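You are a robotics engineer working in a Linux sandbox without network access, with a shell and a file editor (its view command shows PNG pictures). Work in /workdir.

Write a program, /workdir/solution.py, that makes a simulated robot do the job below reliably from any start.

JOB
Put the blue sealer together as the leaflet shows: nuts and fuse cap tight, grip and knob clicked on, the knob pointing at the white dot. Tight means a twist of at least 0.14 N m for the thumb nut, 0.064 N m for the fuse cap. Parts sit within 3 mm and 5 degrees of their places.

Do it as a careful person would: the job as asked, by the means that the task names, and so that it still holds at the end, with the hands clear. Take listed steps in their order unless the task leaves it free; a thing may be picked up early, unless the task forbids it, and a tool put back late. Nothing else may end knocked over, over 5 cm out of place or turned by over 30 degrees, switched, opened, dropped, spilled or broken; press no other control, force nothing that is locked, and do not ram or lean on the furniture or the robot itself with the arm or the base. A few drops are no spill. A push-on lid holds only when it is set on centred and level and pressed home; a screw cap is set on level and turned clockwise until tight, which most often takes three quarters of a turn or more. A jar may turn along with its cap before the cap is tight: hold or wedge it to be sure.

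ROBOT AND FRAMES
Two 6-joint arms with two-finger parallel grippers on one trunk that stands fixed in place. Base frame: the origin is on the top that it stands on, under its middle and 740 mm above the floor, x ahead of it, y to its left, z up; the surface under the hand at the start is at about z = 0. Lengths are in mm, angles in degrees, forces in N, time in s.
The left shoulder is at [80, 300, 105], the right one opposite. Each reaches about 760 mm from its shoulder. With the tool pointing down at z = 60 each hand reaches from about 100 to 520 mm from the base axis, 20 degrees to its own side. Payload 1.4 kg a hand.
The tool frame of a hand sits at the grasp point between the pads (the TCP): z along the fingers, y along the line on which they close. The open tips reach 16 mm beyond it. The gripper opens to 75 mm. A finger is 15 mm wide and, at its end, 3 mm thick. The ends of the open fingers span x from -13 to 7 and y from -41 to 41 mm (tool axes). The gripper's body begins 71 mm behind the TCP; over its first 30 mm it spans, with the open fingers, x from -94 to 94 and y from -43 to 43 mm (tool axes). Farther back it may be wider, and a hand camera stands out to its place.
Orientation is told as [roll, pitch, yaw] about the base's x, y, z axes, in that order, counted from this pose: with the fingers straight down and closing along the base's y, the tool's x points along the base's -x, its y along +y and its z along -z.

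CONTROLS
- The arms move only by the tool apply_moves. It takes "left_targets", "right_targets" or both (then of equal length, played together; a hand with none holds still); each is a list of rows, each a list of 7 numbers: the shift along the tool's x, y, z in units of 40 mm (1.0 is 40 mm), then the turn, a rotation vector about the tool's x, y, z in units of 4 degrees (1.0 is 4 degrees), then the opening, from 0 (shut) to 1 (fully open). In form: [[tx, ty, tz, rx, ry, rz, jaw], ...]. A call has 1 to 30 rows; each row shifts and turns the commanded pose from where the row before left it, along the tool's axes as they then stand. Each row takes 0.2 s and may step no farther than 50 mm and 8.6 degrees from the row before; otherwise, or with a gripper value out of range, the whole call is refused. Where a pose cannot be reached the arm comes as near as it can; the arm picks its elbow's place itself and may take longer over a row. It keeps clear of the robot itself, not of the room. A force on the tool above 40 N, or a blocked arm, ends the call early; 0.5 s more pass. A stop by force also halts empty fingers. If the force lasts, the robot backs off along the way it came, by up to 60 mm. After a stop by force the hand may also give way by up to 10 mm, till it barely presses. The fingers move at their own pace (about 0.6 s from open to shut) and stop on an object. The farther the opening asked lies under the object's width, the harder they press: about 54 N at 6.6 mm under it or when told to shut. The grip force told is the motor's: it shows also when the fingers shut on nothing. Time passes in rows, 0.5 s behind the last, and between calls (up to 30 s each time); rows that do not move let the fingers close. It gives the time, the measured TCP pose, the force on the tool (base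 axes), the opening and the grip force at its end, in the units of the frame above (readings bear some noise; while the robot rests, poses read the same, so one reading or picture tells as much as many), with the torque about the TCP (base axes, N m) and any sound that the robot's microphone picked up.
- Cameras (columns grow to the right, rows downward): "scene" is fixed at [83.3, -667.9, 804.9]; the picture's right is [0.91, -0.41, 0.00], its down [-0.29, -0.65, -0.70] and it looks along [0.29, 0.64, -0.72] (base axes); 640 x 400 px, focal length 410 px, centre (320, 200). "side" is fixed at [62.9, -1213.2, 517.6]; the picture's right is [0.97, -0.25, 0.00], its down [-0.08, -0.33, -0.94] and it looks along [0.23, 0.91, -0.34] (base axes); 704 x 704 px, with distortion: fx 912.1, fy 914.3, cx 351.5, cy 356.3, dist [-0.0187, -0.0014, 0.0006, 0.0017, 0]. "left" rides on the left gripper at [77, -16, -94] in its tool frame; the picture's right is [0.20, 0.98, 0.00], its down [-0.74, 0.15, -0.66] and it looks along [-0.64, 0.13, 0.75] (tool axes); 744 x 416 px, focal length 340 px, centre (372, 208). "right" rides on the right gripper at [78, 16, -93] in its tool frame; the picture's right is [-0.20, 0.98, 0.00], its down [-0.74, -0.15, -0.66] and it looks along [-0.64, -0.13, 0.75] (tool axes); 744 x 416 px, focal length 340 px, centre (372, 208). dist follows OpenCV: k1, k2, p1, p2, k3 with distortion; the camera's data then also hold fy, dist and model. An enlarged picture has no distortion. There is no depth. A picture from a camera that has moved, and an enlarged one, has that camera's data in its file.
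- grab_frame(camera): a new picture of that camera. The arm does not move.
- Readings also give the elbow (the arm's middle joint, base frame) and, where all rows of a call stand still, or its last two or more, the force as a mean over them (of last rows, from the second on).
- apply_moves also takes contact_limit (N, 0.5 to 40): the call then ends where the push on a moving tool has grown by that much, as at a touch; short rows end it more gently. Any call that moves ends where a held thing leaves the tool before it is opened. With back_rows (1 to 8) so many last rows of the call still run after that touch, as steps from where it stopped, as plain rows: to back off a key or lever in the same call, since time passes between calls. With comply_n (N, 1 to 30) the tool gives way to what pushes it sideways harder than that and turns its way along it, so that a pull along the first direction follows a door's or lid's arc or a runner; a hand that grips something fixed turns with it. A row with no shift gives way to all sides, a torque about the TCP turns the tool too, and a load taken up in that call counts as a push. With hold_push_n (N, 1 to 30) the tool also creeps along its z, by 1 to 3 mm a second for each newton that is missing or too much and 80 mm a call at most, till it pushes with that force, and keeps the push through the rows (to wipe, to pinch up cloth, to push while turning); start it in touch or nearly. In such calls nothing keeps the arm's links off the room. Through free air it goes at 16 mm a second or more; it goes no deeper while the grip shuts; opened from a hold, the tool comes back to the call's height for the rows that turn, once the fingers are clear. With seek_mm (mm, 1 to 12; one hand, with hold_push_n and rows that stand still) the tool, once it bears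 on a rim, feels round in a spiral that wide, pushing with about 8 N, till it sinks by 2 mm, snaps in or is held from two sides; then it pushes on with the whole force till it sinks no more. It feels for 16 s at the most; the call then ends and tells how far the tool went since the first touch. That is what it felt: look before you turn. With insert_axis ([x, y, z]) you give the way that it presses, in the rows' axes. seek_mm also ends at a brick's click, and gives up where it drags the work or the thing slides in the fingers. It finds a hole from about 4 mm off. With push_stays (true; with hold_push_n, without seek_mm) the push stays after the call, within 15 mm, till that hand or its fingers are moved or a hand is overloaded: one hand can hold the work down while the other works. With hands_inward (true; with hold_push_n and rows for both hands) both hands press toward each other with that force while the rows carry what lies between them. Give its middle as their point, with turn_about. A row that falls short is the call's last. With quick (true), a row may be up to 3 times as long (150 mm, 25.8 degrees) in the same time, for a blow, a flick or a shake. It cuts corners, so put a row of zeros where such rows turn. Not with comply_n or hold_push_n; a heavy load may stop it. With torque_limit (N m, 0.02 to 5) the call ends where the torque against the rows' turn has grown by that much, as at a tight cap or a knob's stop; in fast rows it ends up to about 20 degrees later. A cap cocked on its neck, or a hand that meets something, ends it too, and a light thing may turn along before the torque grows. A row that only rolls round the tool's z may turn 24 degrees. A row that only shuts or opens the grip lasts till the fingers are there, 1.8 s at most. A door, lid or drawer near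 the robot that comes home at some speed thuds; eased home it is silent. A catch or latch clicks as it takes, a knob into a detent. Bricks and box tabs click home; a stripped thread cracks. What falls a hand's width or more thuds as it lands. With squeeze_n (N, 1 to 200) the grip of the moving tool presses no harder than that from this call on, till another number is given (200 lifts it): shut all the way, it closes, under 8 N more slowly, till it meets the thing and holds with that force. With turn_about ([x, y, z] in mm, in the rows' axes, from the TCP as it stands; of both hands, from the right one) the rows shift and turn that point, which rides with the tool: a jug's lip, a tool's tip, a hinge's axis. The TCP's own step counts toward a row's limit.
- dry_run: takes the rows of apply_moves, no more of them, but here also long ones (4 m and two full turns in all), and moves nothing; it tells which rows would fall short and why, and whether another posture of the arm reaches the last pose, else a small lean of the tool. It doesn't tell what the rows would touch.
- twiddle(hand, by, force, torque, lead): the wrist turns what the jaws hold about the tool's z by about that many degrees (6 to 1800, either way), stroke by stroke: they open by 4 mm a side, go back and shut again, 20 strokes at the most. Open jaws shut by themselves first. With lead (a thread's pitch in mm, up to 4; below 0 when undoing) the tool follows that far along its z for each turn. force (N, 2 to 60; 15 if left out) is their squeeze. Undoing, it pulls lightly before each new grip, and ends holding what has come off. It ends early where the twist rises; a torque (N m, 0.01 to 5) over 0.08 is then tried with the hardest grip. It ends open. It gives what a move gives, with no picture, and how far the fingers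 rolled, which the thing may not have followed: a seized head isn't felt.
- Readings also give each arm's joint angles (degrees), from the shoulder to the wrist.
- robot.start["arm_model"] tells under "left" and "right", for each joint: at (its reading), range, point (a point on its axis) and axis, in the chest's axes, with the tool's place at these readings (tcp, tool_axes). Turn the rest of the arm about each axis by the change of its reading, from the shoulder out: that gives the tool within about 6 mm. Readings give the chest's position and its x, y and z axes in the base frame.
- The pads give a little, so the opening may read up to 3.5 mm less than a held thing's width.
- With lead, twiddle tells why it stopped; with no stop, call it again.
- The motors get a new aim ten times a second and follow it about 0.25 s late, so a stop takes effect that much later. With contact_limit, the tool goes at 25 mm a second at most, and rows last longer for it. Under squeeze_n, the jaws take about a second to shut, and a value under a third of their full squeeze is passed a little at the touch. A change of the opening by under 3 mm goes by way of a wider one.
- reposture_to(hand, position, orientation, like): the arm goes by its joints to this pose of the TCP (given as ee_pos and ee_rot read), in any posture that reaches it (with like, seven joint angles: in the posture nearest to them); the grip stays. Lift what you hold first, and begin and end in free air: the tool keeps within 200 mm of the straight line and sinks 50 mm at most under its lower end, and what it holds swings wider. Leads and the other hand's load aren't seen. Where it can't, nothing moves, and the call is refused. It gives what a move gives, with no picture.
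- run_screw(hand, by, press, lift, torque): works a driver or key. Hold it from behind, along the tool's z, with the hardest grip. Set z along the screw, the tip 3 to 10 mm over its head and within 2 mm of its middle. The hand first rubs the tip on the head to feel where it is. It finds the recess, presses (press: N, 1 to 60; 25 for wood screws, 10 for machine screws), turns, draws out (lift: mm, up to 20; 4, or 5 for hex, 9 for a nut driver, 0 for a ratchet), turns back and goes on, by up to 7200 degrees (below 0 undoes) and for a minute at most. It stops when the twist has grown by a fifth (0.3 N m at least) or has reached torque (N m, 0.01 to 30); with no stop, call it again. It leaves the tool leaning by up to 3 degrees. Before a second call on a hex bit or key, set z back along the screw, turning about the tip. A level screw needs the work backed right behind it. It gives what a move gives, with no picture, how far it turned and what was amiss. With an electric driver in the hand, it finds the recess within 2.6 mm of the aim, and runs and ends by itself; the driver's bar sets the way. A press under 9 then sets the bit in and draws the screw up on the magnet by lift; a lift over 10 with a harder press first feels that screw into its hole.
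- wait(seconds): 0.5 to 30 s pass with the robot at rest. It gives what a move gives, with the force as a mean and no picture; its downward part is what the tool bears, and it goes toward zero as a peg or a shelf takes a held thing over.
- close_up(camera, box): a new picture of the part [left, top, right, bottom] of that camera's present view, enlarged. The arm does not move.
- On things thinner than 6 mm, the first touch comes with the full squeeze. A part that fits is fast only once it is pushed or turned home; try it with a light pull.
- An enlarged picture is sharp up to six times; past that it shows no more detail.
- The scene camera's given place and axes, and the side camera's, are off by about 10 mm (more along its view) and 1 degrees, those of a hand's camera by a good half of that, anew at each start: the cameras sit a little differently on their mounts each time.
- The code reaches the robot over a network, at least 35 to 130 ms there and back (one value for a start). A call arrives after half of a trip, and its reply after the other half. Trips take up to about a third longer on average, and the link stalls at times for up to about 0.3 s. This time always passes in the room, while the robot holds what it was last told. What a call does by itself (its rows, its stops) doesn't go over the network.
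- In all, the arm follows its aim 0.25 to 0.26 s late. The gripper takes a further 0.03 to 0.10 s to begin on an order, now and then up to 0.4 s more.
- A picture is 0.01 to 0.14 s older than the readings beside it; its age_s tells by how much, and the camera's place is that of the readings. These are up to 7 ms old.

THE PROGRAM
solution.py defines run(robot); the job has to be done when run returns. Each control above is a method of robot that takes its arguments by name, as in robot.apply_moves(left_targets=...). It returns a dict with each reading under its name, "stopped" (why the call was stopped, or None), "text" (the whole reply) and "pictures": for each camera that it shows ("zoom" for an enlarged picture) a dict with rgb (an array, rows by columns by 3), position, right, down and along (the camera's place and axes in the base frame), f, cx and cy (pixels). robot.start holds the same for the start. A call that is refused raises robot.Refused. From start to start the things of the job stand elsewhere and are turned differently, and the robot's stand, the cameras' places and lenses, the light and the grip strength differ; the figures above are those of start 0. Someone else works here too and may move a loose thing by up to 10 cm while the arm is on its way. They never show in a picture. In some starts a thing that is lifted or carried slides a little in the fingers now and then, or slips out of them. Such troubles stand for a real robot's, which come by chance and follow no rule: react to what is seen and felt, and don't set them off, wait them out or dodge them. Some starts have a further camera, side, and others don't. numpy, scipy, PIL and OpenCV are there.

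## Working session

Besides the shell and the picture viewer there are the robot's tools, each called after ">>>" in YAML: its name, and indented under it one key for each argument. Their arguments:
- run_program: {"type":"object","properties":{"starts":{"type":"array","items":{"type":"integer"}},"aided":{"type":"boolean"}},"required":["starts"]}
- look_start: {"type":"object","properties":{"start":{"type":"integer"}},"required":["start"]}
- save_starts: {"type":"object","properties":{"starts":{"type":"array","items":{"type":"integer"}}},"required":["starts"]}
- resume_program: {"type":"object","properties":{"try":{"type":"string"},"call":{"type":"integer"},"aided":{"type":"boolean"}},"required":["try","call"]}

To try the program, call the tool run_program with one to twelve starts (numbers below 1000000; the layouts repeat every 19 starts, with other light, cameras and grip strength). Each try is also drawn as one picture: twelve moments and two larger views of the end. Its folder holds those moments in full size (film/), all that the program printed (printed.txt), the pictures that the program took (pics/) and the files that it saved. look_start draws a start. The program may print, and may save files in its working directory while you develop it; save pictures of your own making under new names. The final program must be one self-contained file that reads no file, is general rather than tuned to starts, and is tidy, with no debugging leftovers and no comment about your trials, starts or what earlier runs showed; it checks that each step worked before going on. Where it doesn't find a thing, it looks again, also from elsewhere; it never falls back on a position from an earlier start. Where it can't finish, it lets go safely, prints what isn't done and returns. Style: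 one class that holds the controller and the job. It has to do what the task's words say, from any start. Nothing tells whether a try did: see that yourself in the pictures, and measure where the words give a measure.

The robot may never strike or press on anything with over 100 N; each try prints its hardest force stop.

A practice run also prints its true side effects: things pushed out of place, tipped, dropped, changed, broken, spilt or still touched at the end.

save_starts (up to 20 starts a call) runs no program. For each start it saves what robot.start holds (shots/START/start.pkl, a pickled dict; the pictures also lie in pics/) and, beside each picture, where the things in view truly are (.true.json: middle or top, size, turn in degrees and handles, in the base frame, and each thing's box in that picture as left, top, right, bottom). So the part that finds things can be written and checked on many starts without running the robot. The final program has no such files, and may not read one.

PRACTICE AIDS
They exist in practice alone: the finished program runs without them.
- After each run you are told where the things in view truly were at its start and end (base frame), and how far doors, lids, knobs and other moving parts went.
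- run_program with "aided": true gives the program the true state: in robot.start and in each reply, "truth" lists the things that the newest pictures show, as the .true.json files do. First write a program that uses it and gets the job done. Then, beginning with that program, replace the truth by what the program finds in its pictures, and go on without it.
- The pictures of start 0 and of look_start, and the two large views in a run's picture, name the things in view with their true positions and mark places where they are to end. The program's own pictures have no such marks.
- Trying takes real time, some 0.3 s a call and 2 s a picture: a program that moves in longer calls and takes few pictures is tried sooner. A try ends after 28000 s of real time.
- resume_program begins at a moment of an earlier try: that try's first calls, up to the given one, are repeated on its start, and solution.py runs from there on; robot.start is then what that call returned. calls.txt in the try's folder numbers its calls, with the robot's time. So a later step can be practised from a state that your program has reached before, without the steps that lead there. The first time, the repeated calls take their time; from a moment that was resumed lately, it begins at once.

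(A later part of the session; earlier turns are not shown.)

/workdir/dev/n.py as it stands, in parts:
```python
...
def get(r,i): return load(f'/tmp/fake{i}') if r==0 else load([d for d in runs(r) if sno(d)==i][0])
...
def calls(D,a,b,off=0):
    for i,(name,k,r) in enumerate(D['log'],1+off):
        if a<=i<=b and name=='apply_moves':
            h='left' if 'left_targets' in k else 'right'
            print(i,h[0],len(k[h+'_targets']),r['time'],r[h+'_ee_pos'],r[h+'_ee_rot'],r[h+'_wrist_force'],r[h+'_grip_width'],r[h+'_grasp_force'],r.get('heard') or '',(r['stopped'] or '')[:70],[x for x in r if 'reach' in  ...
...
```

View /workdir/pics/s.png

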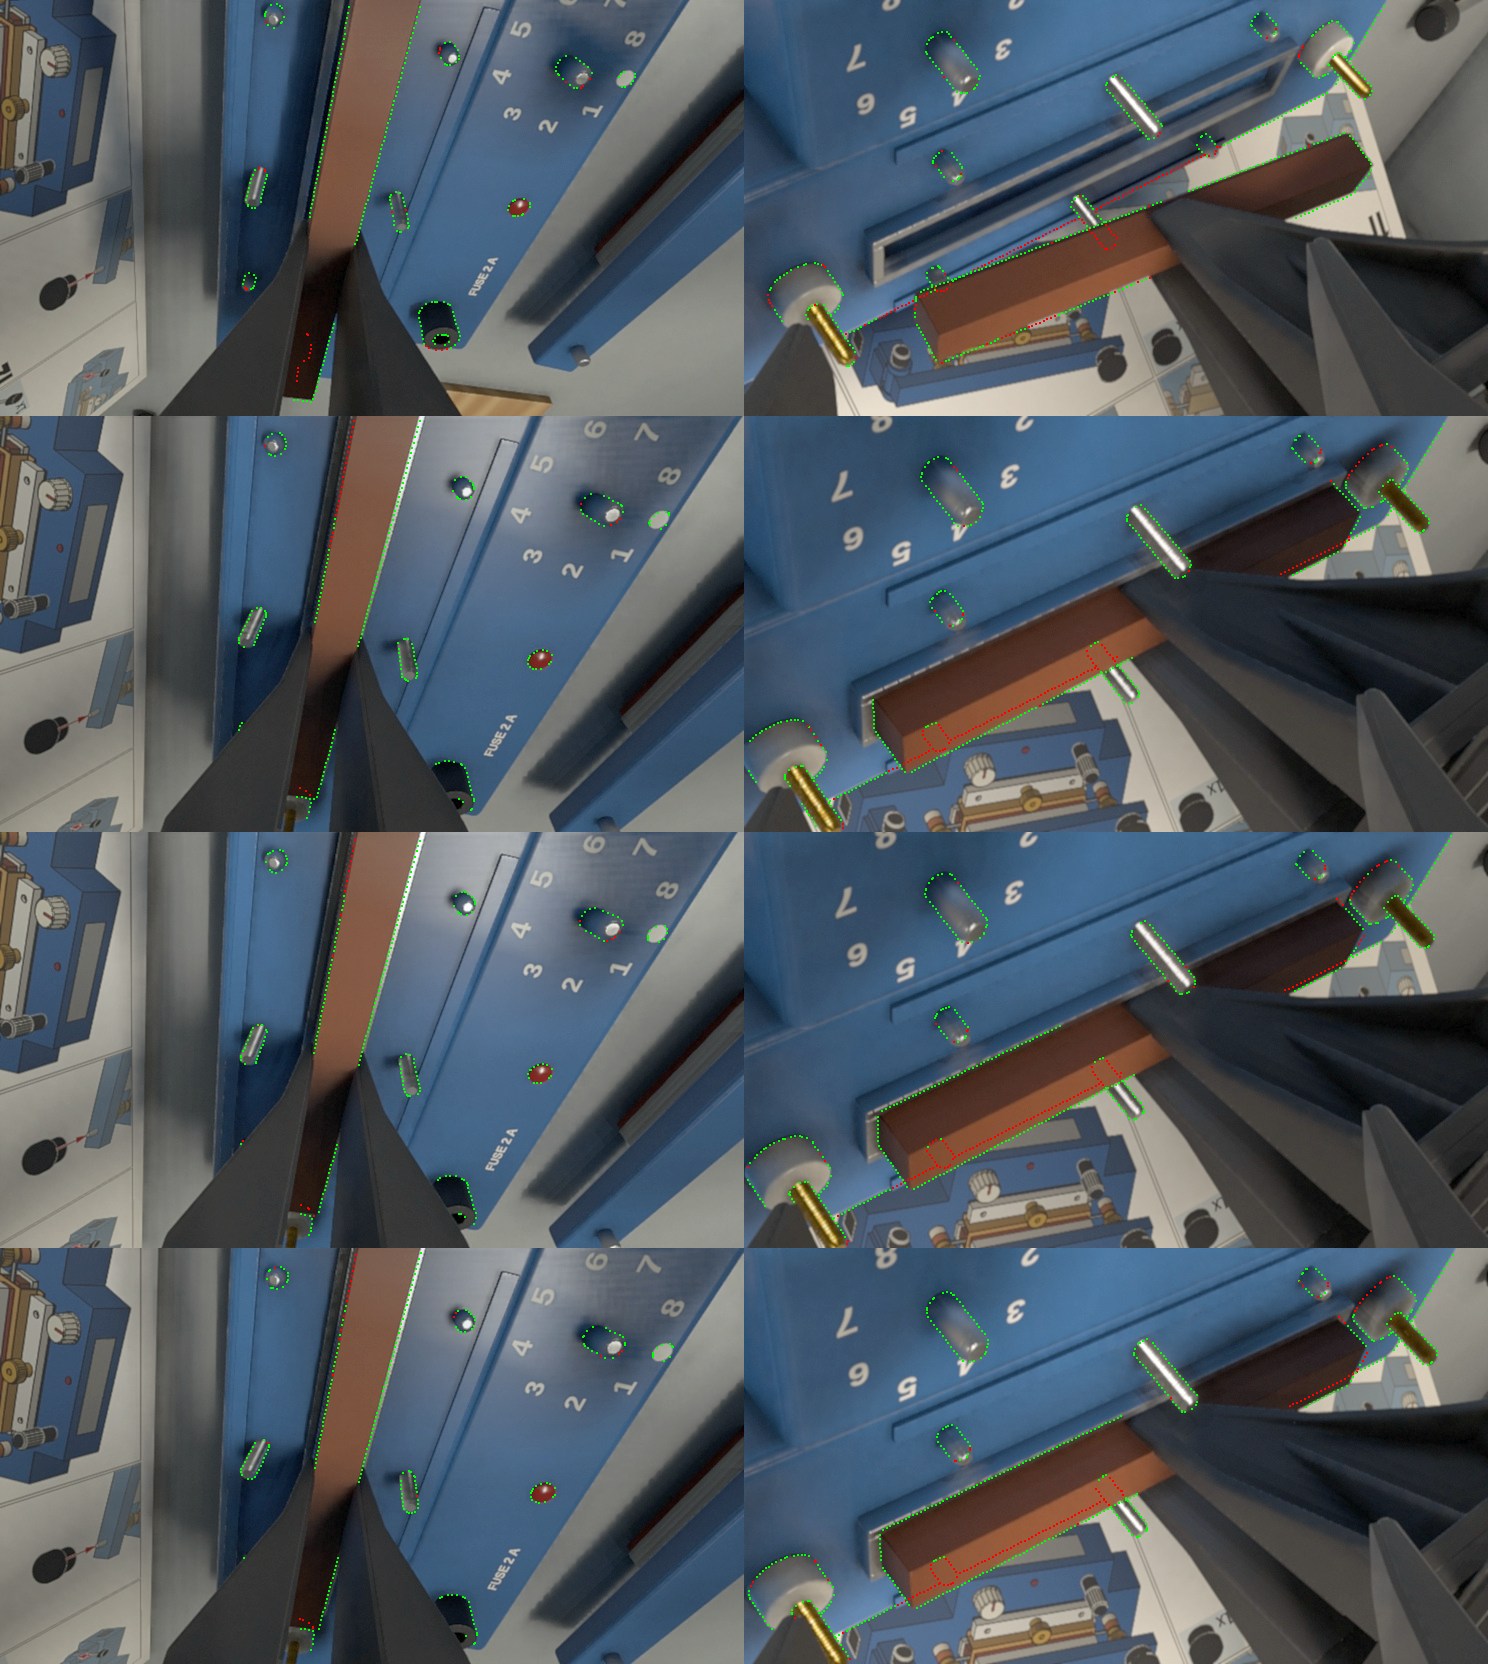

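```bash
cd /workdir/dev; export OMP_NUM_THREADS=1; python n.py 20 13 | cut -c1-170 | head -60; python n.py 20 0 | cut -c1-170 | head -45
```

```text
6 9 examined insulating bar [0.9] 6
6 9 plan insulating bar left 1.34 True 1.0 1.0
8 13 before insulating bar 0.81 [-1.9 -0.5  1.  -0.2  0.  -0. ] 8
   arr | 1.7 1.5 1.1
14 22 gripped insulating bar 12.7 [-0.7 -0.  -1.  -0.2  0.1  0.1]
22 30 load insulating bar 0.8 [ 0.9 -0.   1.1  0.4  0.1 -0.2] [0.78, 0.66]
    miss [20.8  4.9] [-4.4  2.2 19.9 -0.6  0.8  0.1]
   arr | 1.3 1.9 0.6
29 35 load insulating bar 0.75 [-0.2  0.3 -0.4 -1.5  0.3  0.5] [0.75, 0.83]
    miss [8.1 2.4] [ 2.2 -0.   7.7  1.5  0.3 -0.8]
   arr | 0.7
34 38 load insulating bar 0.69 [-0.1 -0.  -0.3 -0.1  0.1 -0. ] [0.74, 0.76]
    miss [8.6 0.6] [0.3 0.5 8.4 0.  0.1 0. ]
39 40 load insulating bar 0.97 [ 0.3 -0.4  0.4  0.6 -0.2 -0.5] [0.46, 0.47]
    miss [0.3 0.7] [ 0.1  0.3  0.2 -0.4 -0.2  0.3]
44 42 load insulating bar 0.97 [-0.1 -0.   0.   0.6  0.   0. ] [0.47, 0.47]
    miss [0.3 0.7] [-0.5  0.2  0.2 -0.6 -0.1  0.2]
52 48 inspect insulating bar 0.98 [-0.4 -0.  -0.   0.1 -0.1  0.2] [0.61, 0.64]
55 54 examined heating element [0.83] 55
55 54 plan heating element left 1.41 True 1.0 1.0
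57 59 before heating element 0.68 [ 0.4  0.5 -0.6  0.   0.   0.3] 57
   arr | 0.7
61 64 gripped heating element 2.9 [ 0.3 -0.  -0.2 -0.2  0.   0.3]
69 76 load heating element 0.94 [ 0.9  0.2  1.1  0.2 -0.2 -0.3] [0.22, 0.84]
    miss [41.   5.4] [-3.4  2.6 40.   0.9 -0.5  0.9]
   arr | 0.7
74 78 load heating element 0.92 [ 0.3  0.1 -0.1 -0.2  0.1 -0.1] [0.2, 0.75]
    miss [21.1  2.4] [ 1.5 -1.2 20.7  0.6  0.2 -0.4]
   arr | 0.5
79 81 load heating element 0.85 [-0.1 -0.1 -0.1 -0.1 -0.1  0.1] [0.2, 0.71]
    miss [18.6  0.5] [ 0.3 -0.1 18.4 -0.1 -0.2 -0.2]
84 84 load heating element 0.9 [ 0.1 -0.  -0.1  0.2  0.   0. ] [0.21, 0.73]
    miss [10.7  0.4] [-0.1  0.2 10.6 -0.2 -0.   0.1]
89 86 load heating element 0.7 [ 0.3  0.8  6.8  0.3 -3.9 -0.3] [-0.0, 0.67]
    miss [5.4 1.5] [-0.1  0.7 -1.5 -0.6 -3.9  0.4]
97 92 inspect heating element 0.93 [ 0.1 -0.4 -0.1 -1.2 -0.1 -0.1] [0.59, 0.73]
100 98 examined strip cover [0.66] 100
100 98 plan strip cover left 1.6 True 0.99 0.99
102 102 before strip cover 0.56 [ 0.7 -0.1  0.4  0.2 -0.3  0.1] 102
   arr | 1.5 1.9 1.1
108 111 gripped strip cover 24.0 [ 0.7  0.1 -0.2 -0.1 -0.   0.2]
116 122 load strip cover 0.71 [-0.6 -0.2  0.7  0.7  0.2 -0.2] [0.57, 0.75]
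    miss [43.8  4.6] [ 2.4  3.1 43.4 -0.1 -0.3  0.7]
   arr | 1.1 1.3 0.3
123 128 load strip cover 0.78 [ 0.1  0.  -0.1  0.1  0.1  0.1] [0.63, 0.62]
    miss [21.7  1.6] [ 0.6 -1.  21.5 -0.1  0.2 -0.4]
   arr | 0.7
128 131 load strip cover 0.79 [-0.   0.   0.1  0.   0.  -0. ] [0.64, 0.66]
    miss [22.2  0.9] [ 0.7 -0.4 22.1  0.1  0.1 -0.1]
133 134 load strip cover 0.83 [ 0.1 -0.  -0.2  0.   0.  -0. ] [0.6, 0.8]
    miss [11.5  1.5] [-0.6 -1.3 11.3  0.   0.2  0. ]
138 136 load strip cover 0.8 [ 0.   0.  -0.1 -0.  -0.  -0.1] [0.59, 0.86]
    miss [5.1 1.5] [-0.7 -1.3  4.9  0.   0.2  0.1]
146 142 inspect strip cover 0.89 [-0.5  0.6 -0.1  0.8  0.  -0.1] [0.77, 0.83]
149 153 examined clamp strip [0.8] 149
149 153 plan clamp strip left 3.88 True 0.98 0.98
151 157 before clamp strip 0.55 [-0.4  2.3  1.4  0.7  0.1  0.4] 151
   arr | 1.2
155 162 gripped clamp strip 19.0 [ 1.4 -0.   1.6  0.4  0.  -0.1]
163 172 load clamp strip 0.92 [ 1.4 -0.2  1.3 -0.8 -0.1  0.7] [0.8, 0.83]
6 8 examined insulating bar [0.87] 6
6 8 plan insulating bar left 1.14 True 1.0 1.0
8 13 before insulating bar 0.82 [ 2.1 -0.7 -1.   0.3  0.2 -0. ] 8
   arr | 1.7 1.4
13 20 gripped insulating bar 13.2 [ 1.3 -0.   0.3 -0.1  0.  -0. ]
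21 29 load insulating bar 0.84 [ 2.4 -0.1 -1.2  0.9 -0.2  0.1] [0.92, 0.67]
    miss [28.  6.] [-3.5  4.3 27.5  0.  -0.4  0.6]
   arr | 1.7 2.3 1.8 1.1
29 37 load insulating bar 0.73 [-0.1 -0.   0.2  1.1 -0.2  0.2] [0.81, 0.64]
    miss [7.5 2.1] [ 0.7 -1.2  7.3 -1.3 -0.2 -0.6]
   arr | 2.4 0.8
35 41 load insulating bar 0.76 [ 0.  -0.  -0.1  0.  -0.1 -0. ] [0.83, 0.74]
    miss [6.  0.6] [ 0.5 -0.3  5.9 -0.  -0.1 -0. ]
40 44 load insulating bar 0.75 [-0.1 -0.  -0.8 -0.6 -1.   0.2] [0.84, 0.65]
    miss [6.4 1.1] [ 1.   0.1  4.9  0.7 -1.2 -0.3]
45 52 load insulating bar 0.95 [ 0.1 -0.   0.7  0.   0.5 -0.1] [0.48, 0.45]
    miss [0.5 0.3] [0.1 0.1 0.2 0.1 0.3 0.1]
50 54 load insulating bar 0.94 [-0.   0.   0.  -0.1  0.  -0. ] [0.5, 0.45]
    miss [0.1 0.3] [ 0.2  0.  -0.   0.1  0.1  0.2]
58 60 inspect insulating bar 0.96 [ 0.3 -0.1 -0.1 -0.8 -0.1  0.2] [0.64, 0.57]
61 67 examined heating element [0.81] 61
61 67 plan heating element left 1.54 True 1.0 1.0
63 71 before heating element 0.66 [ 2.2  0.1 -1.   0.   0.1  0.2] 63
   arr | 1.5 1.7 1.0
69 80 gripped heating element 2.9 [-0.6 -0.   1.3 -0.3  0.1 -0.1]
77 92 load heating element 0.92 [ 1.1  0.3  5.   0.5 -0.1 -0.4] [0.19, 0.78]
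    miss [33.2  7.9] [-5.8  2.8 32.2 -0.1 -0.5  1.4]
   arr | 3.0 3.3 0.8
84 98 load heating element 0.87 [ 0.   0.3  0.3  1.1  0.  -0.1] [0.23, 0.63]
    miss [20.1  1.8] [ 1.5 -0.5 19.8 -0.9 -0.2 -0.3]
   arr | 1.5 0.9 2.1 1.4 0.9
93 108 load heating element 0.88 [ 0.2  0.4  0.1  0.6  0.1 -0.2] [0.24, 0.66]
    miss [20.1  1. ] [ 0.2  0.3 19.9 -0.7 -0.1  0.3]
94 111 setback the left arm was stopped: stopped in row 6 (left hand): the held thing left the tool; the commanded pose is now the measured one
103 124 examined strip cover [0.89] 103
103 124 plan strip cover left 1.18 True 0.98 0.98
105 128 before strip cover 0.66 [ 0.7  1.7 -1.   1.7  0.5  0.1] 105
   arr | 3.8 0.7
110 136 gripped strip cover 24.0 [ 0.5  0.   2.4  0.  -0.2  0. ]
118 147 load strip cover 0.7 [-0.5 -0.3  0.7 -0.6 -0.   0.2] [0.66, 0.67]
    miss [49.2  3.8] [-1.6  2.4 49.   1.6 -0.2  0.8]
   arr | 2.1 0.8
124 151 load strip cover 0.73 [-0.   0.  -0.   0.   0.1  0. ] [0.68, 0.62]
    miss [22.4  2.1] [ 1.9 -0.8 22.1  0.4 -0.3 -0. ]
   arr | 1.1 0.5
```

```bash
cd /workdir/dev; export OMP_NUM_THREADS=1; python -c "
from n import *
for r,i in ((20,0),(20,10),(15,3),(20,3),(20,5),(20,16),(20,13)):
    D=get(r,i);print('==',r,i)
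    for k,(name,a,rep) in enumerate(D['log'],1):
        if rep.get('stopped') and 'torque' not in rep['stopped'] or rep.get('heard'): 
            if 'left the' in str(rep.get('stopped')): calls(D,k-8,k+1);print()
            else: calls(D,k,k)
" | cut -c1-200
```

```text
== 20 0
86 l 5 103.0 [353.4, 44.6, 104.1] [4.4, -2.6, -91.2] [-1.5, 0.5, -1.4] 2.8 53.6   
87 l 5 104.7 [353.7, 46.5, 104.5] [4.5, -2.5, -91.4] [1.1, -0.2, -1.0] 2.8 54.6   
88 l 5 106.3 [353.3, 45.6, 104.8] [4.5, -2.7, -91.2] [0.0, -0.2, 0.4] 2.8 54.1   
89 l 5 108.0 [354.8, 44.1, 104.9] [4.5, -2.8, -91.1] [0.1, -1.2, 0.1] 2.8 54.0   
94 l 6 111.3 [352.9, 45.0, 92.9] [4.4, -2.3, -91.3] [-1.4, -0.4, -0.4] 0.0 41.9  stopped in row 6 (left hand): the held thing left the tool; the comman 
95 l 1 112.3 [353.2, 44.6, 93.4] [4.5, -2.4, -91.3] [-0.8, 0.3, 0.1] 12.1 0.2   

154 r 4 189.1 [471.7, -309.0, 47.3] [-2.0, -10.1, 84.4] [-0.2, 0.2, -0.1] 33.9 0.0   
155 r 5 190.8 [472.9, -307.6, 36.9] [-2.0, -10.0, 84.7] [0.0, -0.8, 0.3] 33.9 0.1   
156 r 5 192.4 [471.0, -306.1, 26.2] [-1.0, -10.4, 84.9] [-1.0, 0.0, -0.9] 33.9 0.0   
157 r 5 194.0 [471.2, -303.8, 27.6] [-1.1, -10.3, 85.0] [0.0, -0.7, 0.9] 33.9 0.2   
158 r 3 195.3 [469.6, -301.7, 20.7] [-1.1, -10.3, 85.1] [-0.3, 0.6, 0.7] 33.9 0.0   
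159 r 1 196.3 [469.4, -301.6, 20.5] [-1.0, -10.3, 84.8] [-0.4, 0.4, 1.1] 18.6 53.8   
160 r 5 197.9 [467.9, -301.1, 32.3] [-0.2, -10.1, 84.7] [0.6, -0.5, -0.9] 18.6 54.5   
161 r 3 199.2 [467.4, -301.1, 57.1] [0.5, -10.1, 84.6] [-0.8, 0.4, -1.3] 18.6 54.2   
162 r 9 201.5 [443.0, -70.8, 98.0] [0.4, -10.5, 85.4] [2.7, -1.3, 0.0] 0.0 41.3  stopped in row 8 (right hand): the held thing left the tool; the comma 
163 l 1 202.4 [208.9, 299.9, 265.9] [0.3, -45.1, 0.0] [0.4, 1.2, 0.2] 74.9 0.1   

== 20 10
98 l 2 116.1 [349.7, 184.2, 76.4] [0.5, -8.8, 18.9] [-0.6, 0.1, 6.0] 24.9 57.3 snap  
203 l 2 244.7 [194.0, 218.8, 75.9] [0.3, -0.2, -91.2] [1.4, -0.1, 0.5] 42.2 0.1   
204 l 5 246.3 [192.7, 218.5, 62.6] [-0.1, 0.5, -91.2] [-0.3, -0.7, 1.3] 42.2 0.0   
205 l 5 248.0 [192.7, 220.8, 62.3] [0.6, -0.3, -92.1] [-0.8, 0.3, 0.8] 42.2 0.1   
206 l 9 250.5 [191.9, 220.5, 40.4] [0.5, -0.2, -91.9] [0.6, 0.3, 0.1] 42.2 0.0   
207 l 1 251.5 [192.3, 220.3, 39.9] [0.6, -0.1, -91.9] [0.6, 1.1, 2.6] 27.6 56.9   
208 l 4 252.9 [191.7, 221.9, 54.1] [0.6, -0.3, -91.7] [0.5, -0.6, -3.8] 27.6 57.1   
209 l 3 254.1 [190.9, 222.6, 83.9] [0.8, -0.5, -91.7] [-0.6, -0.3, -0.5] 0.2 42.3   
210 l 6 255.1 [193.1, 221.5, 85.7] [0.9, -0.6, -91.7] [1.1, -0.8, 0.4] 0.2 41.5  stopped in row 1 (left hand): the held thing left the tool; the comman 
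211 l 1 256.1 [191.7, 222.9, 84.6] [0.8, -0.5, -91.7] [0.3, -0.2, 0.3] 35.9 0.0   

== 15 3
156 l 13 172.6 [284.0, 31.8, 77.3] [-1.3, -9.6, -43.2] [0.9, 0.6, -0.5] 61.5 0.0   
158 l 3 174.2 [283.2, 31.7, 57.8] [-0.8, -10.4, -44.3] [1.5, 0.1, 0.6] 35.7 0.0   
159 l 5 175.8 [284.4, 30.9, 44.2] [-0.5, -10.5, -44.6] [-0.6, 0.9, -0.8] 35.7 0.0   
160 l 5 177.4 [287.8, 29.0, 34.3] [-0.5, -11.2, -44.4] [0.3, -0.4, 0.4] 35.7 0.1   
161 l 1 178.4 [288.3, 29.3, 34.0] [-0.5, -11.2, -44.4] [-0.3, -0.1, 2.4] 20.2 51.3   
162 l 4 179.8 [287.7, 29.5, 47.6] [-0.4, -10.8, -44.5] [-0.4, 0.5, -0.7] 20.2 50.8   
163 l 4 181.2 [287.7, 30.0, 76.3] [-0.4, -10.5, -44.5] [0.7, -0.7, -1.3] 20.2 51.2   
164 l 11 184.3 [373.8, 179.1, 231.0] [-5.9, -21.6, -4.0] [0.3, 0.7, 0.5] 0.0 39.3 thud stopped in row 9 (left hand): the held thing left the tool; the comman 

== 20 3
== 20 5
== 20 16
121 l 2 131.1 [376.1, 278.2, 72.8] [-4.4, -0.5, -88.0] [2.2, -0.2, 1.0] 25.8 53.4 snap  
== 20 13
```

```bash
cd /workdir/dev; export OMP_NUM_THREADS=1; python n.py 20 10 | cut -c1-190 | grep -v "^   arr"
```

```text
6 11 examined strip cover [0.81] 6
6 11 plan strip cover left 3.33 True 0.94 0.94
8 17 before strip cover 0.54 [ 0.7 -2.  -0.3  0.4 -0.4 -0.2] 8
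12 23 gripped strip cover 0.0 [ 0.5 -0.1  0.5  0.  -0.1 -0.1]
12 23 setback the strip cover was not caught
21 34 examined fuse [0.55] 21
21 34 plan fuse left 1.09 True 1.0 1.0
23 36 before fuse 0.61 [ 1.7 -1.1  2.  -0.   0.1 -0.4] 23
27 42 gripped fuse 5.2 [ 0.9  0.1  2.5  0.3 -0.4  0.2]
35 53 load fuse 0.91 [ 0.8  0.2 -2.8  0.8  0.8  0. ] [0.29, 0.55]
    miss [33.8  5. ] [ 4.8  1.4 33.8 -1.3  0.5 -0.6]
40 56 load fuse 0.9 [-0.   0.   0.1 -0.4  0.3  0.1] [0.36, 0.5]
    miss [16.9  1.1] [-0.7 -0.8 16.9  0.1  0.4 -0.3]
45 58 load fuse 0.88 [ 0.7 -0.3 -0.7 -0.  -0.8 -0. ] [0.33, 0.5]
    miss [18.2  0.3] [-0.1 -0.3 18.2  0.2 -0.9  0.1]
50 61 load fuse 0.88 [-0.5  0.2  0.   0.1  0.2  0.1] [0.02, 0.17]
    miss [6.3 0.3] [-0.2  0.1  6.3 -0.2  0.1  0.1]
55 64 load fuse 0.35 [-8.2  0.9 -2.9  0.   0.2 -0. ] [0.0, -0.01]
    miss [1.6 8.2] [ 8.   1.6  1.6 -0.1  0.2  0.2]
63 70 inspect fuse 0.87 [-0.2  0.3 -2.3 -1.2  0.2 -0. ] [0.6, 0.53]
66 79 examined timer knob [0.8] 66
66 79 plan timer knob left 1.01 True 0.99 0.98
68 83 before timer knob 0.84 [ 1.5 -0.3  1.   0.1 -0.1 -0.3] 68
73 92 gripped timer knob 24.7 [ 0.5 -1.6 -2.1  0.1 -0.1  0.1]
81 104 load timer knob 0.68 [-0.3  0.2  1.3  0.  -0.9  0.5] [0.7, 0.17]
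    miss [28.1  3.7] [ 2.9 -1.8 28.   0.3  0.6 -1.7]
86 107 load timer knob 0.7 [-0.1  0.   0.1  0.1 -0.3  0.3] [0.78, 0.24]
    miss [13.1  1.1] [-1.1  0.1 13.   0.5  0.5 -0.2]
91 110 load timer knob 0.7 [-0.2  0.1  0.3 -0.3 -0.1  0.2] [0.8, 0.26]
    miss [13.8  0.5] [-0.5  0.  13.8 -0.   0.  -0.3]
96 113 load timer knob 0.7 [ 0.2 -0.1 -0.3  0.3 -0.   0. ] [0.82, 0.26]
    miss [4.7 0.3] [-0.2  0.1  4.6  0.2 -0.2 -0.3]
98 116 press 6 [-0.6  0.1  6. ] [ 0.8  0.4  1.4 -0.   0.1  0. ] snap
99 117 press 12 [ 0.1 -0.9 10.4] [ 1.2 -0.2  1.8  0.1 -0.1  0.1]
100 118 press 18 [-0.2 -0.9 14.3] [ 1.   0.5  1.8  0.4 -0.5 -0.1]
101 119 press 24 [-0.1  0.8 15.8] [ 1.5 -0.3  2.2  0.7 -0.7  0. ]
102 120 press 30 [-0.9 -0.7 20.9] [ 1.   0.4  2.6  0.9 -1.1 -0.1]
103 121 press 36 [-1.6  0.7 22.8] [ 1.6  0.1  2.8  1.2 -1.5 -0.1]
104 122 press 42 [-2.2  1.3 25.9] [ 2.1 -0.2  3.2  1.3 -1.6 -0. ]
105 123 press 48 [-2.8  0.4 27.4] [ 3.2  1.3  6.8  1.4 -1.6 -0. ]
106 124 press 54 [-4.5  1.6 31.3] [ 4.4  0.8  7.8  1.4 -1.6  0.1]
111 126 load timer knob 0.69 [ 0.1 -0.  -0.3 -0.7  1.9  2.6] [0.8, 0.2]
    miss [-1.1  1.1] [-0.  -0.4 -1.3  0.7 -0.8 -2.6]
119 132 inspect timer knob 0.72 [-0.1 -0.8 -1.  -2.1  0.8 -2.7] [0.83, 0.82]
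122 141 examined fuse cap [0.75] 122
122 141 plan fuse cap left 0.57 True 1.0 1.0
124 143 before fuse cap 0.66 [-0.2  0.8  0.1 -0.  -0.2 -2. ] 124
128 149 gripped fuse cap 18.8 [ 0.4  0.1  0.6  0.3 -0.  -0. ]
136 159 load fuse cap 0.61 [ 2.7  0.1 -3.   0.3 -7.2  0.3] [0.54, 0.42]
    miss [43.7  3.8] [ 3.7 -0.9 43.7 -0.  -7.3 -0.3]
141 162 load fuse cap 0.54 [-0.2  0.1  0.   0.  -0.3  0.1] [0.17, 0.42]
    miss [24.5  1.4] [ 1.4  0.1 24.5  0.1 -0.3 -0.4]
146 164 load fuse cap 0.51 [ 0.1 -0.  -0.   0.   0.2 -0.1] [0.12, 0.41]
    miss [25.3  0.4] [-0.3 -0.3 25.3 -0.3  0.2  0.3]
151 167 load fuse cap 0.5 [ 0.2 -0.  -0.  -0.4  0.3  0.3] [0.22, 0.4]
    miss [15.3  1.3] [-0.8  1.1 15.3  0.4  0.5 -0.1]
156 170 load fuse cap 0.47 [-0.9  0.1  1.3 -0.1  1.8 -0.1] [0.26, 0.38]
    miss [5.7 0.7] [0.5 0.5 5.7 0.3 1.9 0. ]
164 177 inspect fuse cap 0.6 [-0.5  0.   5.  -0.6  3.  -0.6] [0.56, 0.73]
164 177 strokes left 33 [0.6 0.6]
169 185 inspect fuse cap 0.53 [ 0.2 -0.1  4.5 -0.2  1.7  2. ] [0.55]
175 197 stroke 32 0.01 19.0 [ 1.3  1.2 16.8]
179 207 stroke 32 0.05 19.3 [ 1.1  0.8 17.5]
183 217 stroke 31 -0.11 19.5 [ 0.7  0.3 16.5] eft hand): the torque grew by the amount
192 228 tight [0.0, 0.1, 0.13, 0.15, 0.11, 0.11, 0.36]
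198 233 inspect fuse cap 0.47 [-0.2  0.1  2.7 -0.2 -0.7 -4.3] [0.33]
200 239 examined pressure arm [0.66, 0.51] 200
200 239 plan pressure arm left 1.07 True 1.0 1.0
202 243 before pressure arm 0.5 [ 2.4 -1.  -0.4 -0.   0.1  0.6] 202
207 252 gripped pressure arm 27.6 [ 0.1 -0.1  0.2 -0.1 -0.  -0.1]
210 255 setback the left arm was stopped: stopped in row 1 (left hand): the held thing left the tool; the commanded pose is now the measured one
219 269 examined hinge pin [0.81] 219
219 269 plan hinge pin left 5.96 False 0.99 0.99
221 277 before hinge pin 0.71 [ 0.9 -1.6  0.8 -0.   0.   0.3] 221
226 285 gripped hinge pin 16.6 [-1.3 -0.   2.6  0.   0.3 -0.1]
236 307 examined hinge pin [0.54] 236
236 307 plan hinge pin right 3.52 True 0.97 0.94
238 311 before hinge pin 0.68 [-0.4  1.3  1.1  0.1  0.1 -1.1] 238
243 319 gripped hinge pin 16.6 [-0.3 -0.  -0.3 -0.1  0.1 -0. ]
251 329 load hinge pin 0.8 [-1.5  0.   1.8 -0.   0.5  0.2] [0.71, 0.61]
    miss [59.5 24.4] [-59.5   9.   22.3   1.6   0.4   2. ]
260 338 load hinge pin 0.82 [ 0.   0.1 -0.4  0.   0.2  0. ] [0.69, 0.47]
    miss [50.8  2.6] [-50.8  -1.3   1.8   0.1  -0.1  -0.5]
265 341 load hinge pin 0.83 [ 0.1  0.2 -0.3  0.2  0.2  0.2] [0.67, 0.49]
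    miss [53.4  1.4] [-53.4   0.5  -1.2  -0.1   0.   -0.1]
271 345 load hinge pin 0.84 [-0.1  0.1  0.   0.   0.1  0.2] [0.6, 0.47]
    miss [53.2  1. ] [-53.2   0.2  -0.7   0.1   0.3  -0.1]
276 348 load hinge pin 0.81 [ 0.  -0.1  0.1  0.1 -0.  -0.1] [0.63, 0.49]
    miss [49.7  3. ] [-49.7   2.2   0.5  -0.5   0.4   0.8]
281 356 load hinge pin 0.85 [-0.2 -0.1  0.1 -0.  -0.2 -0.1] [0.62, 0.41]
    miss [42.3  0.7] [-42.3  -0.7  -0.2  -0.4  -0.2   0.1]
283 362 press 6 [-3.1 -2.7 -1.3] [ 0.   0.3 -1.3  0.4  0.8 -0.6]
284 363 press 12 [-5.3 -2.4 -2.3] [-1.   0.7 -1.6  0.5  1.6 -0.8]
```

```bash
cd /workdir/dev; export OMP_NUM_THREADS=1; python n.py 20 16 | cut -c1-190 | grep -v "^   arr" | tail -n +14
```

```text
    miss [-0.   0.5] [ 0.4 -0.1 -0.  -0.2 -0.   0.2]
48 46 inspect strip cover 0.88 [ 0.4 -0.  -0.3  0.1 -0.1  0.1] [0.51, 0.91]
51 55 examined fuse [0.51] 51
51 55 plan fuse left 1.45 True 1.0 1.0
53 62 before fuse 0.48 [ 7.3  1.   0.7  0.1  0.  -0.2] 53
57 69 gripped fuse 4.6 [ 0.1  0.1  3.1  0.1  0.3 -0.4]
65 79 load fuse 0.92 [ 7.6  0.4 -1.3  0.2  0.3  0.2] [0.93, 0.28]
    miss [34.1  6.2] [-5.8  2.2 34.1 -0.7  0.  -0.2]
70 81 load fuse 0.89 [ 0.2 -0.  -0.3 -0.1 -0.3  0.2] [0.84, 0.37]
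    miss [17.2  1.6] [ 0.1 -1.6 17.2  0.3 -0.2 -0.6]
75 83 load fuse 0.91 [-0.1 -0.   0.   0.1  0.1  0.2] [0.84, 0.38]
    miss [15.6  0.7] [ 0.5 -0.4 15.6 -0.4  0.1 -0.1]
80 86 load fuse 0.94 [ 0.1 -0.  -0.2 -0.1 -0.4  0.1] [0.84, 0.18]
    miss [8.1 0.6] [ 0.6 -0.   8.1 -0.2 -0.4 -0.1]
85 88 load fuse 0.94 [ 0.2 -0.1 -0.4  0.  -0.7  0.1] [0.61, 0.0]
    miss [0.7 0.6] [ 0.6 -0.3  0.7 -0.4 -0.9  0. ]
93 94 inspect fuse 0.87 [ 0.5 -0.3 -2.2 -1.2 -0.3  1.9] [0.59, 0.42]
96 103 examined timer knob [0.81] 96
96 103 plan timer knob left 1.13 True 1.0 1.0
98 107 before timer knob 0.86 [ 1.4  1.2  1.5  0.  -0.1  1.7] 98
102 113 gripped timer knob 25.8 [-0.3  0.  -2.4  0.3  0.3  0.1]
110 124 load timer knob 0.68 [ 1.8  0.4 -1.3 -0.3 -2.9  1.6] [0.72, 0.14]
    miss [32.5  2. ] [-0.1  1.7 31.9  0.6 -2.2 -1.1]
115 127 load timer knob 0.68 [-0.1  0.   0.1 -0.3 -0.2  0.1] [0.71, 0.13]
    miss [14.   0.9] [ 0.1 -0.9 14.   0.3 -0.2  0. ]
120 129 load timer knob 0.64 [-0.9 -0.   1.5  0.8  1.1 -0.3] [0.69, 0.13]
    miss [2.7 0.8] [ 0.6 -0.4  2.5 -0.8  0.9  0.3]
122 132 press 6 [ 0.9 -0.8  7.3] [-2.1 -0.1  1.4  0.  -0.3  0.2]
123 133 press 12 [ 0.9 -1.3  9.4] [-0.7 -0.3  1.7 -0.5 -0.3 -0.1]
124 134 press 18 [ 0.6 -2.8 12.5] [-0.7 -0.2  1.9 -0.8 -0.1  0.2]
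125 135 press 24 [ 0.2 -2.5 15.6] [-0.3 -0.4  2.1 -1.1 -0.2  0.1]
126 136 press 30 [ 0.1 -3.3 20.1] [-0.2 -0.5  2.2 -1.4 -0.2  0.1]
127 137 press 36 [-0.6 -2.8 22.3] [-0.6 -0.4  2.2 -2.  -0.   0.2]
128 138 press 42 [-1.8 -3.7 25.9] [-0.6 -1.4  3.6 -2.1  0.2  0.2]
129 139 press 48 [-2.2 -4.1 28.5] [-0.7 -2.2  5.3 -2.   0.3  0.2]
130 140 press 54 [-3.3 -5.5 29.7] [-0.5 -2.8  7.4 -2.   0.4  0.2]
131 141 press 60 [-3.8 -5.7 33.9] [-0.5 -2.9  7.6 -2.1  0.4  0.2]
136 142 load timer knob 0.67 [ 0.3  0.4 -0.5  1.3 -0.2 -1.3] [0.82, 0.18]
    miss [-1.1  0.7] [ 0.2  0.5 -1.1  2.   0.1  0.8]
144 148 inspect timer knob 0.76 [ 0.2 -0.4 -1.  -1.  -0.6 -0.5] [0.91, 0.73]
147 155 examined fuse cap [0.58] 147
147 155 plan fuse cap left 0.74 True 0.99 0.99
149 158 before fuse cap 0.57 [ 2.5  0.3 -2.  -0.1 -0.   0.1] 149
153 163 gripped fuse cap 18.2 [ 0.6  0.   1.2  0.1 -0.   0.3]
161 174 load fuse cap 0.5 [ 2.2  1.  -4.1 -0.5  1.7  0.1] [0.43, 0.36]
    miss [40.7  4.9] [-4.8  0.8 40.7  0.5  2.7  0.6]
167 177 load fuse cap 0.53 [-0.3  0.3  0.  -0.9 -0.4  0.2] [0.37, 0.28]
    miss [26.  1.] [ 0.8  0.7 26.   0.8 -0.6 -0.2]
172 180 load fuse cap 0.53 [ 0.   0.  -0.2 -0.3 -0.3  0.1] [0.34, 0.28]
    miss [24.9  0.9] [-0.6  0.7 24.9  0.6 -0.3 -0.1]
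177 182 load fuse cap 0.52 [ 0.1  0.   0.1 -0.1  0.6 -0.1] [0.37, 0.38]
    miss [14.8  0.9] [ 0.1  0.9 14.8  0.3  0.9  0.2]
182 185 load fuse cap 0.6 [-0.8 -0.2  1.5 -0.8  2.2  0.6] [0.57, 0.35]
    miss [4.9 1. ] [-0.1  1.   4.9  1.5  2.4 -0.3]
190 190 inspect fuse cap 0.57 [-0.4  0.1  5.2  0.1  2.6 -0.4] [0.28, 0.74]
190 190 strokes left 33 [0.2 0.2]
195 200 inspect fuse cap 0.55 [-0.1  0.   5.1 -0.3  1.4 -0.2] [0.53]
201 212 stroke 32 0.01 19.0 [ 0.3  0.1 17.1]
205 221 stroke 32 0.0 19.1 [ 0.3 -0.6 17.9]
209 231 stroke 31 -0.1 18.9 [-0.1 -2.9 18.1] eft hand): the torque grew by the amount
223 247 tight [0.0, 0.1, 0.08, 0.07, 0.07, 0.11, 0.1, 0.11, 0.12, 0.13, 0.12, 0.34]
229 251 inspect fuse cap 0.48 [-0.   0.2  2.9 -0.2 -0.7 -5.1] [0.38]
231 257 examined pressure arm [0.65, 0.5] 231
231 257 plan pressure arm left 3.91 True 0.94 0.94
232 261 setback the left arm was stopped: out of reach
241 275 examined hinge pin [0.64] 241
241 275 plan hinge pin left 10.97 False 0.8 0.8
243 282 before hinge pin 0.84 [ 0.4 -2.5  2.5 -0.1  0.1  0.7] 243
248 289 gripped hinge pin 16.6 [-0.7  0.   0.9 -0.  -0.1  0. ]
257 308 examined hinge pin [0.69] 257
257 308 plan hinge pin left 3.63 True 0.97 0.94
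259 314 before hinge pin 0.42 [ 0.8  1.5  1.4  0.1  0.  -0.4] 259
264 321 gripped hinge pin 16.6 [-0.7 -0.   0.4 -0.  -0.  -0.3]
272 332 load hinge pin 0.85 [-2.4  0.2  1.6 -0.2  1.3 -0.7] [0.72, 0.59]
    miss [61.2 13.8] [-61.2   3.2  13.    1.2   2.    0.7]
278 337 load hinge pin 0.83 [ 0.1  0.1  0.2 -0.1 -0.3  0.2] [0.75, 0.69]
    miss [54.   1.9] [-54.   -1.1   0.6   0.3  -0.2  -0.7]
283 339 load hinge pin 0.83 [ 0.2 -0.  -0.1 -0.1 -0.  -0. ] [0.73, 0.64]
    miss [52.9  0.1] [-52.9  -0.   -0.    0.1  -0.    0.1]
288 342 load hinge pin 0.85 [-0.6 -0.1  0.4 -0.1 -0.2 -0.1] [0.65, 0.63]
    miss [47.7  1.1] [-47.7   0.   -0.8   0.    0.3   0.1]
290 348 press 6 [-3.6  0.   1.2] [ 0.8  0.2 -0.8  0.   1.   0. ]
291 349 press 12 [-5.9  0.5  2.6] [ 0.   0.2 -1.5 -0.1  2.2  0.2]
292 350 press 18 [-6.  -0.4  2. ] [-0.5  0.4 -1.9 -0.1  3.2  0.4]
293 351 press 24 [-7.9 -0.3  2.7] [-0.9  0.5 -1.9 -0.1  4.4  0.4]
294 352 press 30 [-9.7 -0.4  3. ] [-1.4  0.5 -1.7 -0.1  5.3  0.5]
299 353 load hinge pin 0.42 [-2.4 -0.2 -2.6 -0.1  1.3 -0.5] [0.22, 0.23]
    miss [0.2 4.5] [ 0.2 -0.   2.9  0.2  6.8  0.1]
307 359 inspect hinge pin 0.55 [-0.5  0.2 -0.8  0.3 -0.4  0.1] [0.03, 0.75]
310 367 examined palm grip [0.7] 310
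310 367 plan palm grip left 1.47 True 0.94 0.94
312 371 before palm grip 0.62 [-3.   0.3  4.2 -0.3 -0.1 -0.8] 312
317 379 gripped palm grip 37.9 [ 0.9  0.   1.2  0.  -0.3  0.1]
325 390 load palm grip 0.65 [-1.   0.2  2.5  0.8 -2.3 -0.3] [0.77, 0.67]
    miss [31.7  3.6] [ 3.1 -1.8 31.7 -0.2 -2.  -0.3]
330 392 load palm grip 0.66 [ 0.3  0.1 -0.3 -0.5 -0.4  0.7] [0.74, 0.62]
    miss [13.8  1. ] [-0.4 -0.9 13.8  1.9  0.3 -1.1]
335 395 load palm grip 0.64 [-0.1 -0.1  0.2  0.3 -0.4  0.5] [0.77, 0.65]
    miss [1.7 0.6] [-0.5  0.3  1.7 -0.5  0.5 -0.4]
337 398 press 6 [0.8 0.3 0.8] [ 2.9 -0.   7.1  0.2  0.5  0.1]
338 399 press 12 [ 0.9 -0.1 -0.1] [ 5.2  0.1 13.9  0.2  0.5 -0. ]
343 400 load palm grip 0.6 [-0.7  0.2  0.5  0.9  1.2 -0.5] [0.67, 0.72]
    miss [-16.    1.5] [ -1.5   0.3 -16.   -1.4   0.4   0.2]
351 406 inspect palm grip 0.13 [ 0.3  0.9  0.7 -1.3  2.2  1. ] [0.06, 0.02]
351 406 setback the palm grip is not to be seen in its place
```

```bash
cd /workdir/dev; export OMP_NUM_THREADS=1; python n.py 20 5 | cut -c1-190 | grep -v "^   arr" | sed -n '26,125p'; python -c "
from n import *
D=get(20,5);calls(D,108,128)" | cut -c1-150
```

```text
84 92 load fuse 0.97 [ 0.4 -0.  -0.5  0.1 -0.6 -0. ] [0.05, 0.35]
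    miss [7.9 0.3] [-0.1  0.2  7.9 -0.1 -0.4  0.2]
89 94 load fuse 0.33 [ 0.4  0.9 -0.5  0.4  0.   0.2] [0.01, -0.0]
    miss [-0.9  1.3] [-0.9  1.  -0.9 -0.9  0.1  0.2]
97 100 inspect fuse 0.82 [-0.3  0.7 -3.6  0.9 -0.5  0.3] [0.52, 0.44]
100 109 examined timer knob [0.72] 100
100 109 plan timer knob left 2.75 True 0.94 0.94
102 114 before timer knob 0.79 [ 7.2  2.  -0.3  0.1  0.4  2.6] 102
106 122 gripped timer knob 24.6 [ 0.2 -0.2  1.  -0.5  0.3  0.3]
114 133 load timer knob 0.57 [ 3.3  0.  -6.2  1.2  0.1  1. ] [0.3, 0.36]
    miss [33.5  7.2] [-4.3  5.4 33.3 -0.3  0.9 -1.3]
120 137 load timer knob 0.64 [ 0.1 -0.1  0.1  1.8  1.   0.3] [0.38, 0.4]
    miss [14.8  0.5] [-0.2 -0.3 14.4 -1.3  1.8 -0.7]
125 140 load timer knob 0.63 [-0.  -0.1  0.   0.7 -0.2  0.8] [0.37, 0.39]
    miss [2.9 0.5] [-0.1  0.2  2.8 -0.5  0.3 -1.2]
127 143 press 6 [-0.5 -0.2  5.7] [ 0.7  0.2  0.7 -0.   0.  -0. ]
128 144 press 12 [ 0.8 -0.1 10.5] [ 0.7 -0.   0.9 -0.7  0.1  0.2]
129 146 press 18 [-0.8 -0.4 13.8] [ 0.8 -0.1  1.2 -0.9  0.2  0.2]
130 147 press 24 [-1.2  1.4 16.1] [ 0.8 -0.3  1.4 -0.9  0.2  0.3]
131 148 press 30 [-1.5  2.1 19. ] [ 0.4 -0.4  1.8 -1.4  0.3  0.2]
132 149 press 36 [-1.   2.6 24.5] [ 0.5 -0.5  2.  -1.9  0.4  0.5]
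133 150 press 42 [-3.   2.5 26.5] [ 0.6 -1.1  3.1 -2.1  0.3  0.4]
134 151 press 48 [-3.   2.8 27.8] [ 1.7 -2.7  6.1 -1.9  0.1  0.2]
135 152 press 54 [-4.8  3.5 32. ] [ 1.1 -3.   7.  -2.   0.2  0. ]
140 153 load timer knob 0.66 [-0.1 -0.3  0.1  0.7  0.1  0.5] [0.4, 0.44]
    miss [0.6 0.8] [-0.8  0.1  0.4  2.5 -0.7  0.6]
148 159 inspect timer knob 0.6 [ 0.7  0.   0.5 -1.1  0.9 -5.2] [0.58, 0.79]
151 167 examined fuse cap [0.75] 151
151 167 plan fuse cap left 0.66 True 1.0 1.0
153 170 before fuse cap 0.67 [-1.5  2.8  1.6 -0.   0.2 -1.3] 153
158 177 gripped fuse cap 18.3 [ 1.2  0.   2.4  0.1 -0.3  0.2]
166 188 load fuse cap 0.67 [ 0.8  0.3 -3.  -0.  -0.9  0.2] [0.4, 0.59]
    miss [41.8  2.2] [ 2.2  0.1 41.8 -0.1 -0.7 -0.6]
172 192 load fuse cap 0.52 [ 0.7  0.1  0.2  0.  -4.9  0.1] [0.26, 0.38]
    miss [25.2  0.6] [-0.5  0.3 25.2 -0.2 -4.7 -0.4]
177 195 load fuse cap 0.53 [-0.  -0.   0.1 -0.2  0.1  0.2] [0.27, 0.34]
    miss [20.5  1.3] [-1.3  0.1 20.5 -0.  -0.5  0.1]
182 202 load fuse cap 0.52 [-0.  -0.1 -0.   0.1 -0.3  0.1] [0.25, 0.36]
    miss [20.4  2.7] [-2.5  0.9 20.4  0.1 -0.7  0.1]
187 210 load fuse cap 0.52 [-0.   0.  -0.  -0.3 -0.1 -0.2] [0.22, 0.37]
    miss [20.5  2.8] [-2.8 -0.1 20.5  0.3 -0.2  0.4]
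195 217 load fuse cap 0.49 [-0.1 -0.   0.  -0.3 -0.5 -0.1] [0.31, 0.39]
    miss [25.3  0.9] [ 0.8 -0.5 25.3  0.3 -0.6 -0.1]
200 220 load fuse cap 0.48 [ 0.1  0.  -0.  -0.2  0.1 -0.3] [0.3, 0.34]
    miss [14.4  1.1] [-0.7  0.9 14.4  0.   0.2  0.3]
205 224 load fuse cap 0.49 [-0.6  0.4  1.4 -0.4  4.5  0.1] [0.23, 0.35]
    miss [5.7 0.8] [-0.4  0.7  5.7  0.2  4.4  0. ]
213 230 inspect fuse cap 0.57 [-0.4 -0.2  5.9 -1.2  1.9  0.8] [0.47, 0.74]
213 230 strokes left 33 [0.1 0.1]
218 239 inspect fuse cap 0.52 [ 0.   0.1  5.1 -0.   1.5  1.1] [0.55]
224 252 stroke 32 0.05 19.4 [-0.9 -0.3 18.5]
228 261 stroke 32 0.03 18.7 [-0.9 -0.9 18. ]
232 272 stroke 31 -0.07 19.0 [-1.2 -1.3 18.6] eft hand): the torque grew by the amount
243 285 tight [0.0, 0.06, 0.1, 0.12, 0.12, 0.11, 0.14, 0.16, 0.29]
249 290 inspect fuse cap 0.5 [ 0.   0.1  2.8 -0.4 -0.9  0.6] [0.4]
251 295 examined pressure arm [0.82, 0.69] 251
251 295 plan pressure arm left 1.49 True 0.98 0.98
253 300 before pressure arm 0.46 [ 4.4 -0.7  2.8  0.   0.3 -0.1] 253
258 308 gripped pressure arm 27.7 [ 0.6  0.1  0.1  0.3 -0.1 -0.1]
266 318 load pressure arm 0.69 [ 3.3  0.1 -3.1  0.8 -0.3 -0.3] [0.36, 0.44]
    miss [41.8  6.7] [-6.3  0.1 41.7 -0.7 -0.1  0.9]
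274 325 load pressure arm 0.68 [ 0.3  0.   0.1  0.4 -0.2 -0.1] [0.28, 0.32]
    miss [24.4  0.7] [-0.4 -0.4 24.2 -0.3 -0.1  0. ]
279 328 load pressure arm 0.68 [ 0.1  0.  -0.2  0.   0.1  0. ] [0.24, 0.28]
    miss [22.2  0.9] [-0.7 -0.2 21.2  0.3 -0.4  0.2]
284 336 load pressure arm 0.65 [-0.4 -0.1 -1.8 -0.9  0.6  0.3] [0.37, 0.28]
    miss [23.3  1.4] [-1.1 -0.2 22.5  1.3  0.3  0.3]
289 344 load pressure arm 0.61 [-0.5  0.  -0.5  0.7 -0.  -0. ] [0.35, 0.28]
    miss [22.7  0.8] [-0.7  0.1 21.  -0.1 -0.7  0.1]
296 349 load pressure arm 0.66 [ 0.2  0.   0.6 -0.2 -0.  -0.2] [0.37, 0.3]
    miss [25.   0.9] [ 0.  -0.3 24.4 -0.1  0.2 -0.2]
301 352 load pressure arm 0.59 [-4.8 -0.   2.6 -2.4 -0.4  0.1] [0.26, 0.34]
    miss [13.6  6.1] [ 5.8  0.4 12.5  2.1 -0.4  0.6]
306 360 load pressure arm 0.56 [-0.4  0.7  2.2 -0.9 -0.8  0.2] [0.26, 0.24]
    miss [14.8  3.2] [-1.2  1.4 13.3  1.1 -0.6  0.6]
311 367 load pressure arm 0.52 [ 0.9  0.  -0.6 -0.7  0.5  0.1] [0.24, 0.32]
    miss [16.   4.8] [-4.4  1.4 14.   0.6  0.8  0.2]
317 372 load pressure arm 0.49 [ 3.4 -0.1 -7.4  1.1  2.5  0.1] [0.38, 0.29]
    miss [38.6  5.6] [-5.3 -0.1 32.5 -0.   2.5 -0.5]
324 378 load pressure arm 0.48 [-0.  -0.1 -2.3  0.3  0.6 -0.1] [0.39, 0.24]
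    miss [27.6  1. ] [-0.7 -0.2 26.5 -0.4  0.4 -0.2]
329 381 load pressure arm 0.48 [-0.8  0.2 -3.6 -0.   2.1 -0.1] [0.41, 0.13]
    miss [23.1  0.9] [-0.7 -0.  17.7 -0.1  2.2  0.1]
334 389 load pressure arm 0.52 [-2.8 -0.1  3.4  0.1  0.1  0. ] [0.41, 0.21]
    miss [15.2  3.9] [ 3.7  1.1 15.   0.4  0.1 -0. ]
339 396 load pressure arm 0.52 [ 1.2  0.1  0.2 -0.2  0.8  0. ] [0.44, 0.18]
    miss [16.3  4. ] [-3.6  0.8 14.6  0.7  0.7  0.4]
340 399 setback the pressure arm does not go in
349 415 examined hinge pin [0.72] 349
349 415 plan hinge pin left 6.53 False 1.0 1.0
351 423 before hinge pin 0.82 [-2.9 -1.1  0.9 -0.3  0.1  2.2] 351
356 431 gripped hinge pin 16.6 [ 0.7 -0.  -0.3  0.2 -0.3 -0. ]
366 453 examined hinge pin [0.64] 366
366 453 plan hinge pin right 3.72 True 0.92 0.87
368 457 before hinge pin 0.81 [-0.9 -0.7  1.4  0.   0.   0.1] 368
374 466 gripped hinge pin 16.6 [ 1.3 -0.   3.7 -0.2 -0.4 -0.2]
382 475 load hinge pin 0.75 [-2.8 -0.   4.   0.  -0.3  0.5] [0.3, 0.82]
    miss [54.8 24.3] [-54.8   4.1  23.5   1.1  -0.3   0.7]
388 480 load hinge pin 0.76 [ 1.2  0.1 -0.9 -0.  -0.5 -0.1] [0.69, 0.44]
    miss [53.2  2.2] [-53.2  -1.4  -0.3   0.1  -0.4  -0.9]
108 l 4 125.6 [382.8, -127.4, 65.1] [-1.3, -20.2, -28.3] [-0.4, 0.7, -0.6] 24.6 57.5   
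109 l 13 128.9 [375.7, 198.6, 101.3] [0.3, -20.9, -119.0] [0.4, 0.3, -0.2] 24.7 57.0   
110 r 15 133.0 [383.1, 93.7, 203.5] [-38.9, -33.9, 124.7] [-1.1, -1.7, -1.2] 75.3 0.1   
115 l 5 135.7 [368.4, 195.6, 80.9] [1.1, -21.9, -118.0] [-0.4, -0.8, 1.7] 24.6 56.7   
116 l 5 137.4 [370.2, 194.6, 82.1] [0.8, -21.9, -117.6] [0.1, 0.5, -0.1] 24.6 56.6   
121 l 6 140.3 [370.9, 195.1, 71.2] [2.7, -22.9, -117.9] [1.8, -0.9, 0.4] 24.6 57.1   
126 l 2 142.3 [370.8, 195.1, 68.4] [3.3, -22.7, -116.9] [0.7, 0.3, 1.8] 24.6 56.9   
127 l 2 143.4 [370.9, 195.3, 67.5] [3.3, -22.9, -116.9] [-0.5, -0.2, 5.7] 24.6 57.0   
128 l 2 144.4 [370.7, 195.4, 67.3] [4.0, -22.8, -117.1] [0.8, -0.1, 10.5] 24.6 57.2   
```

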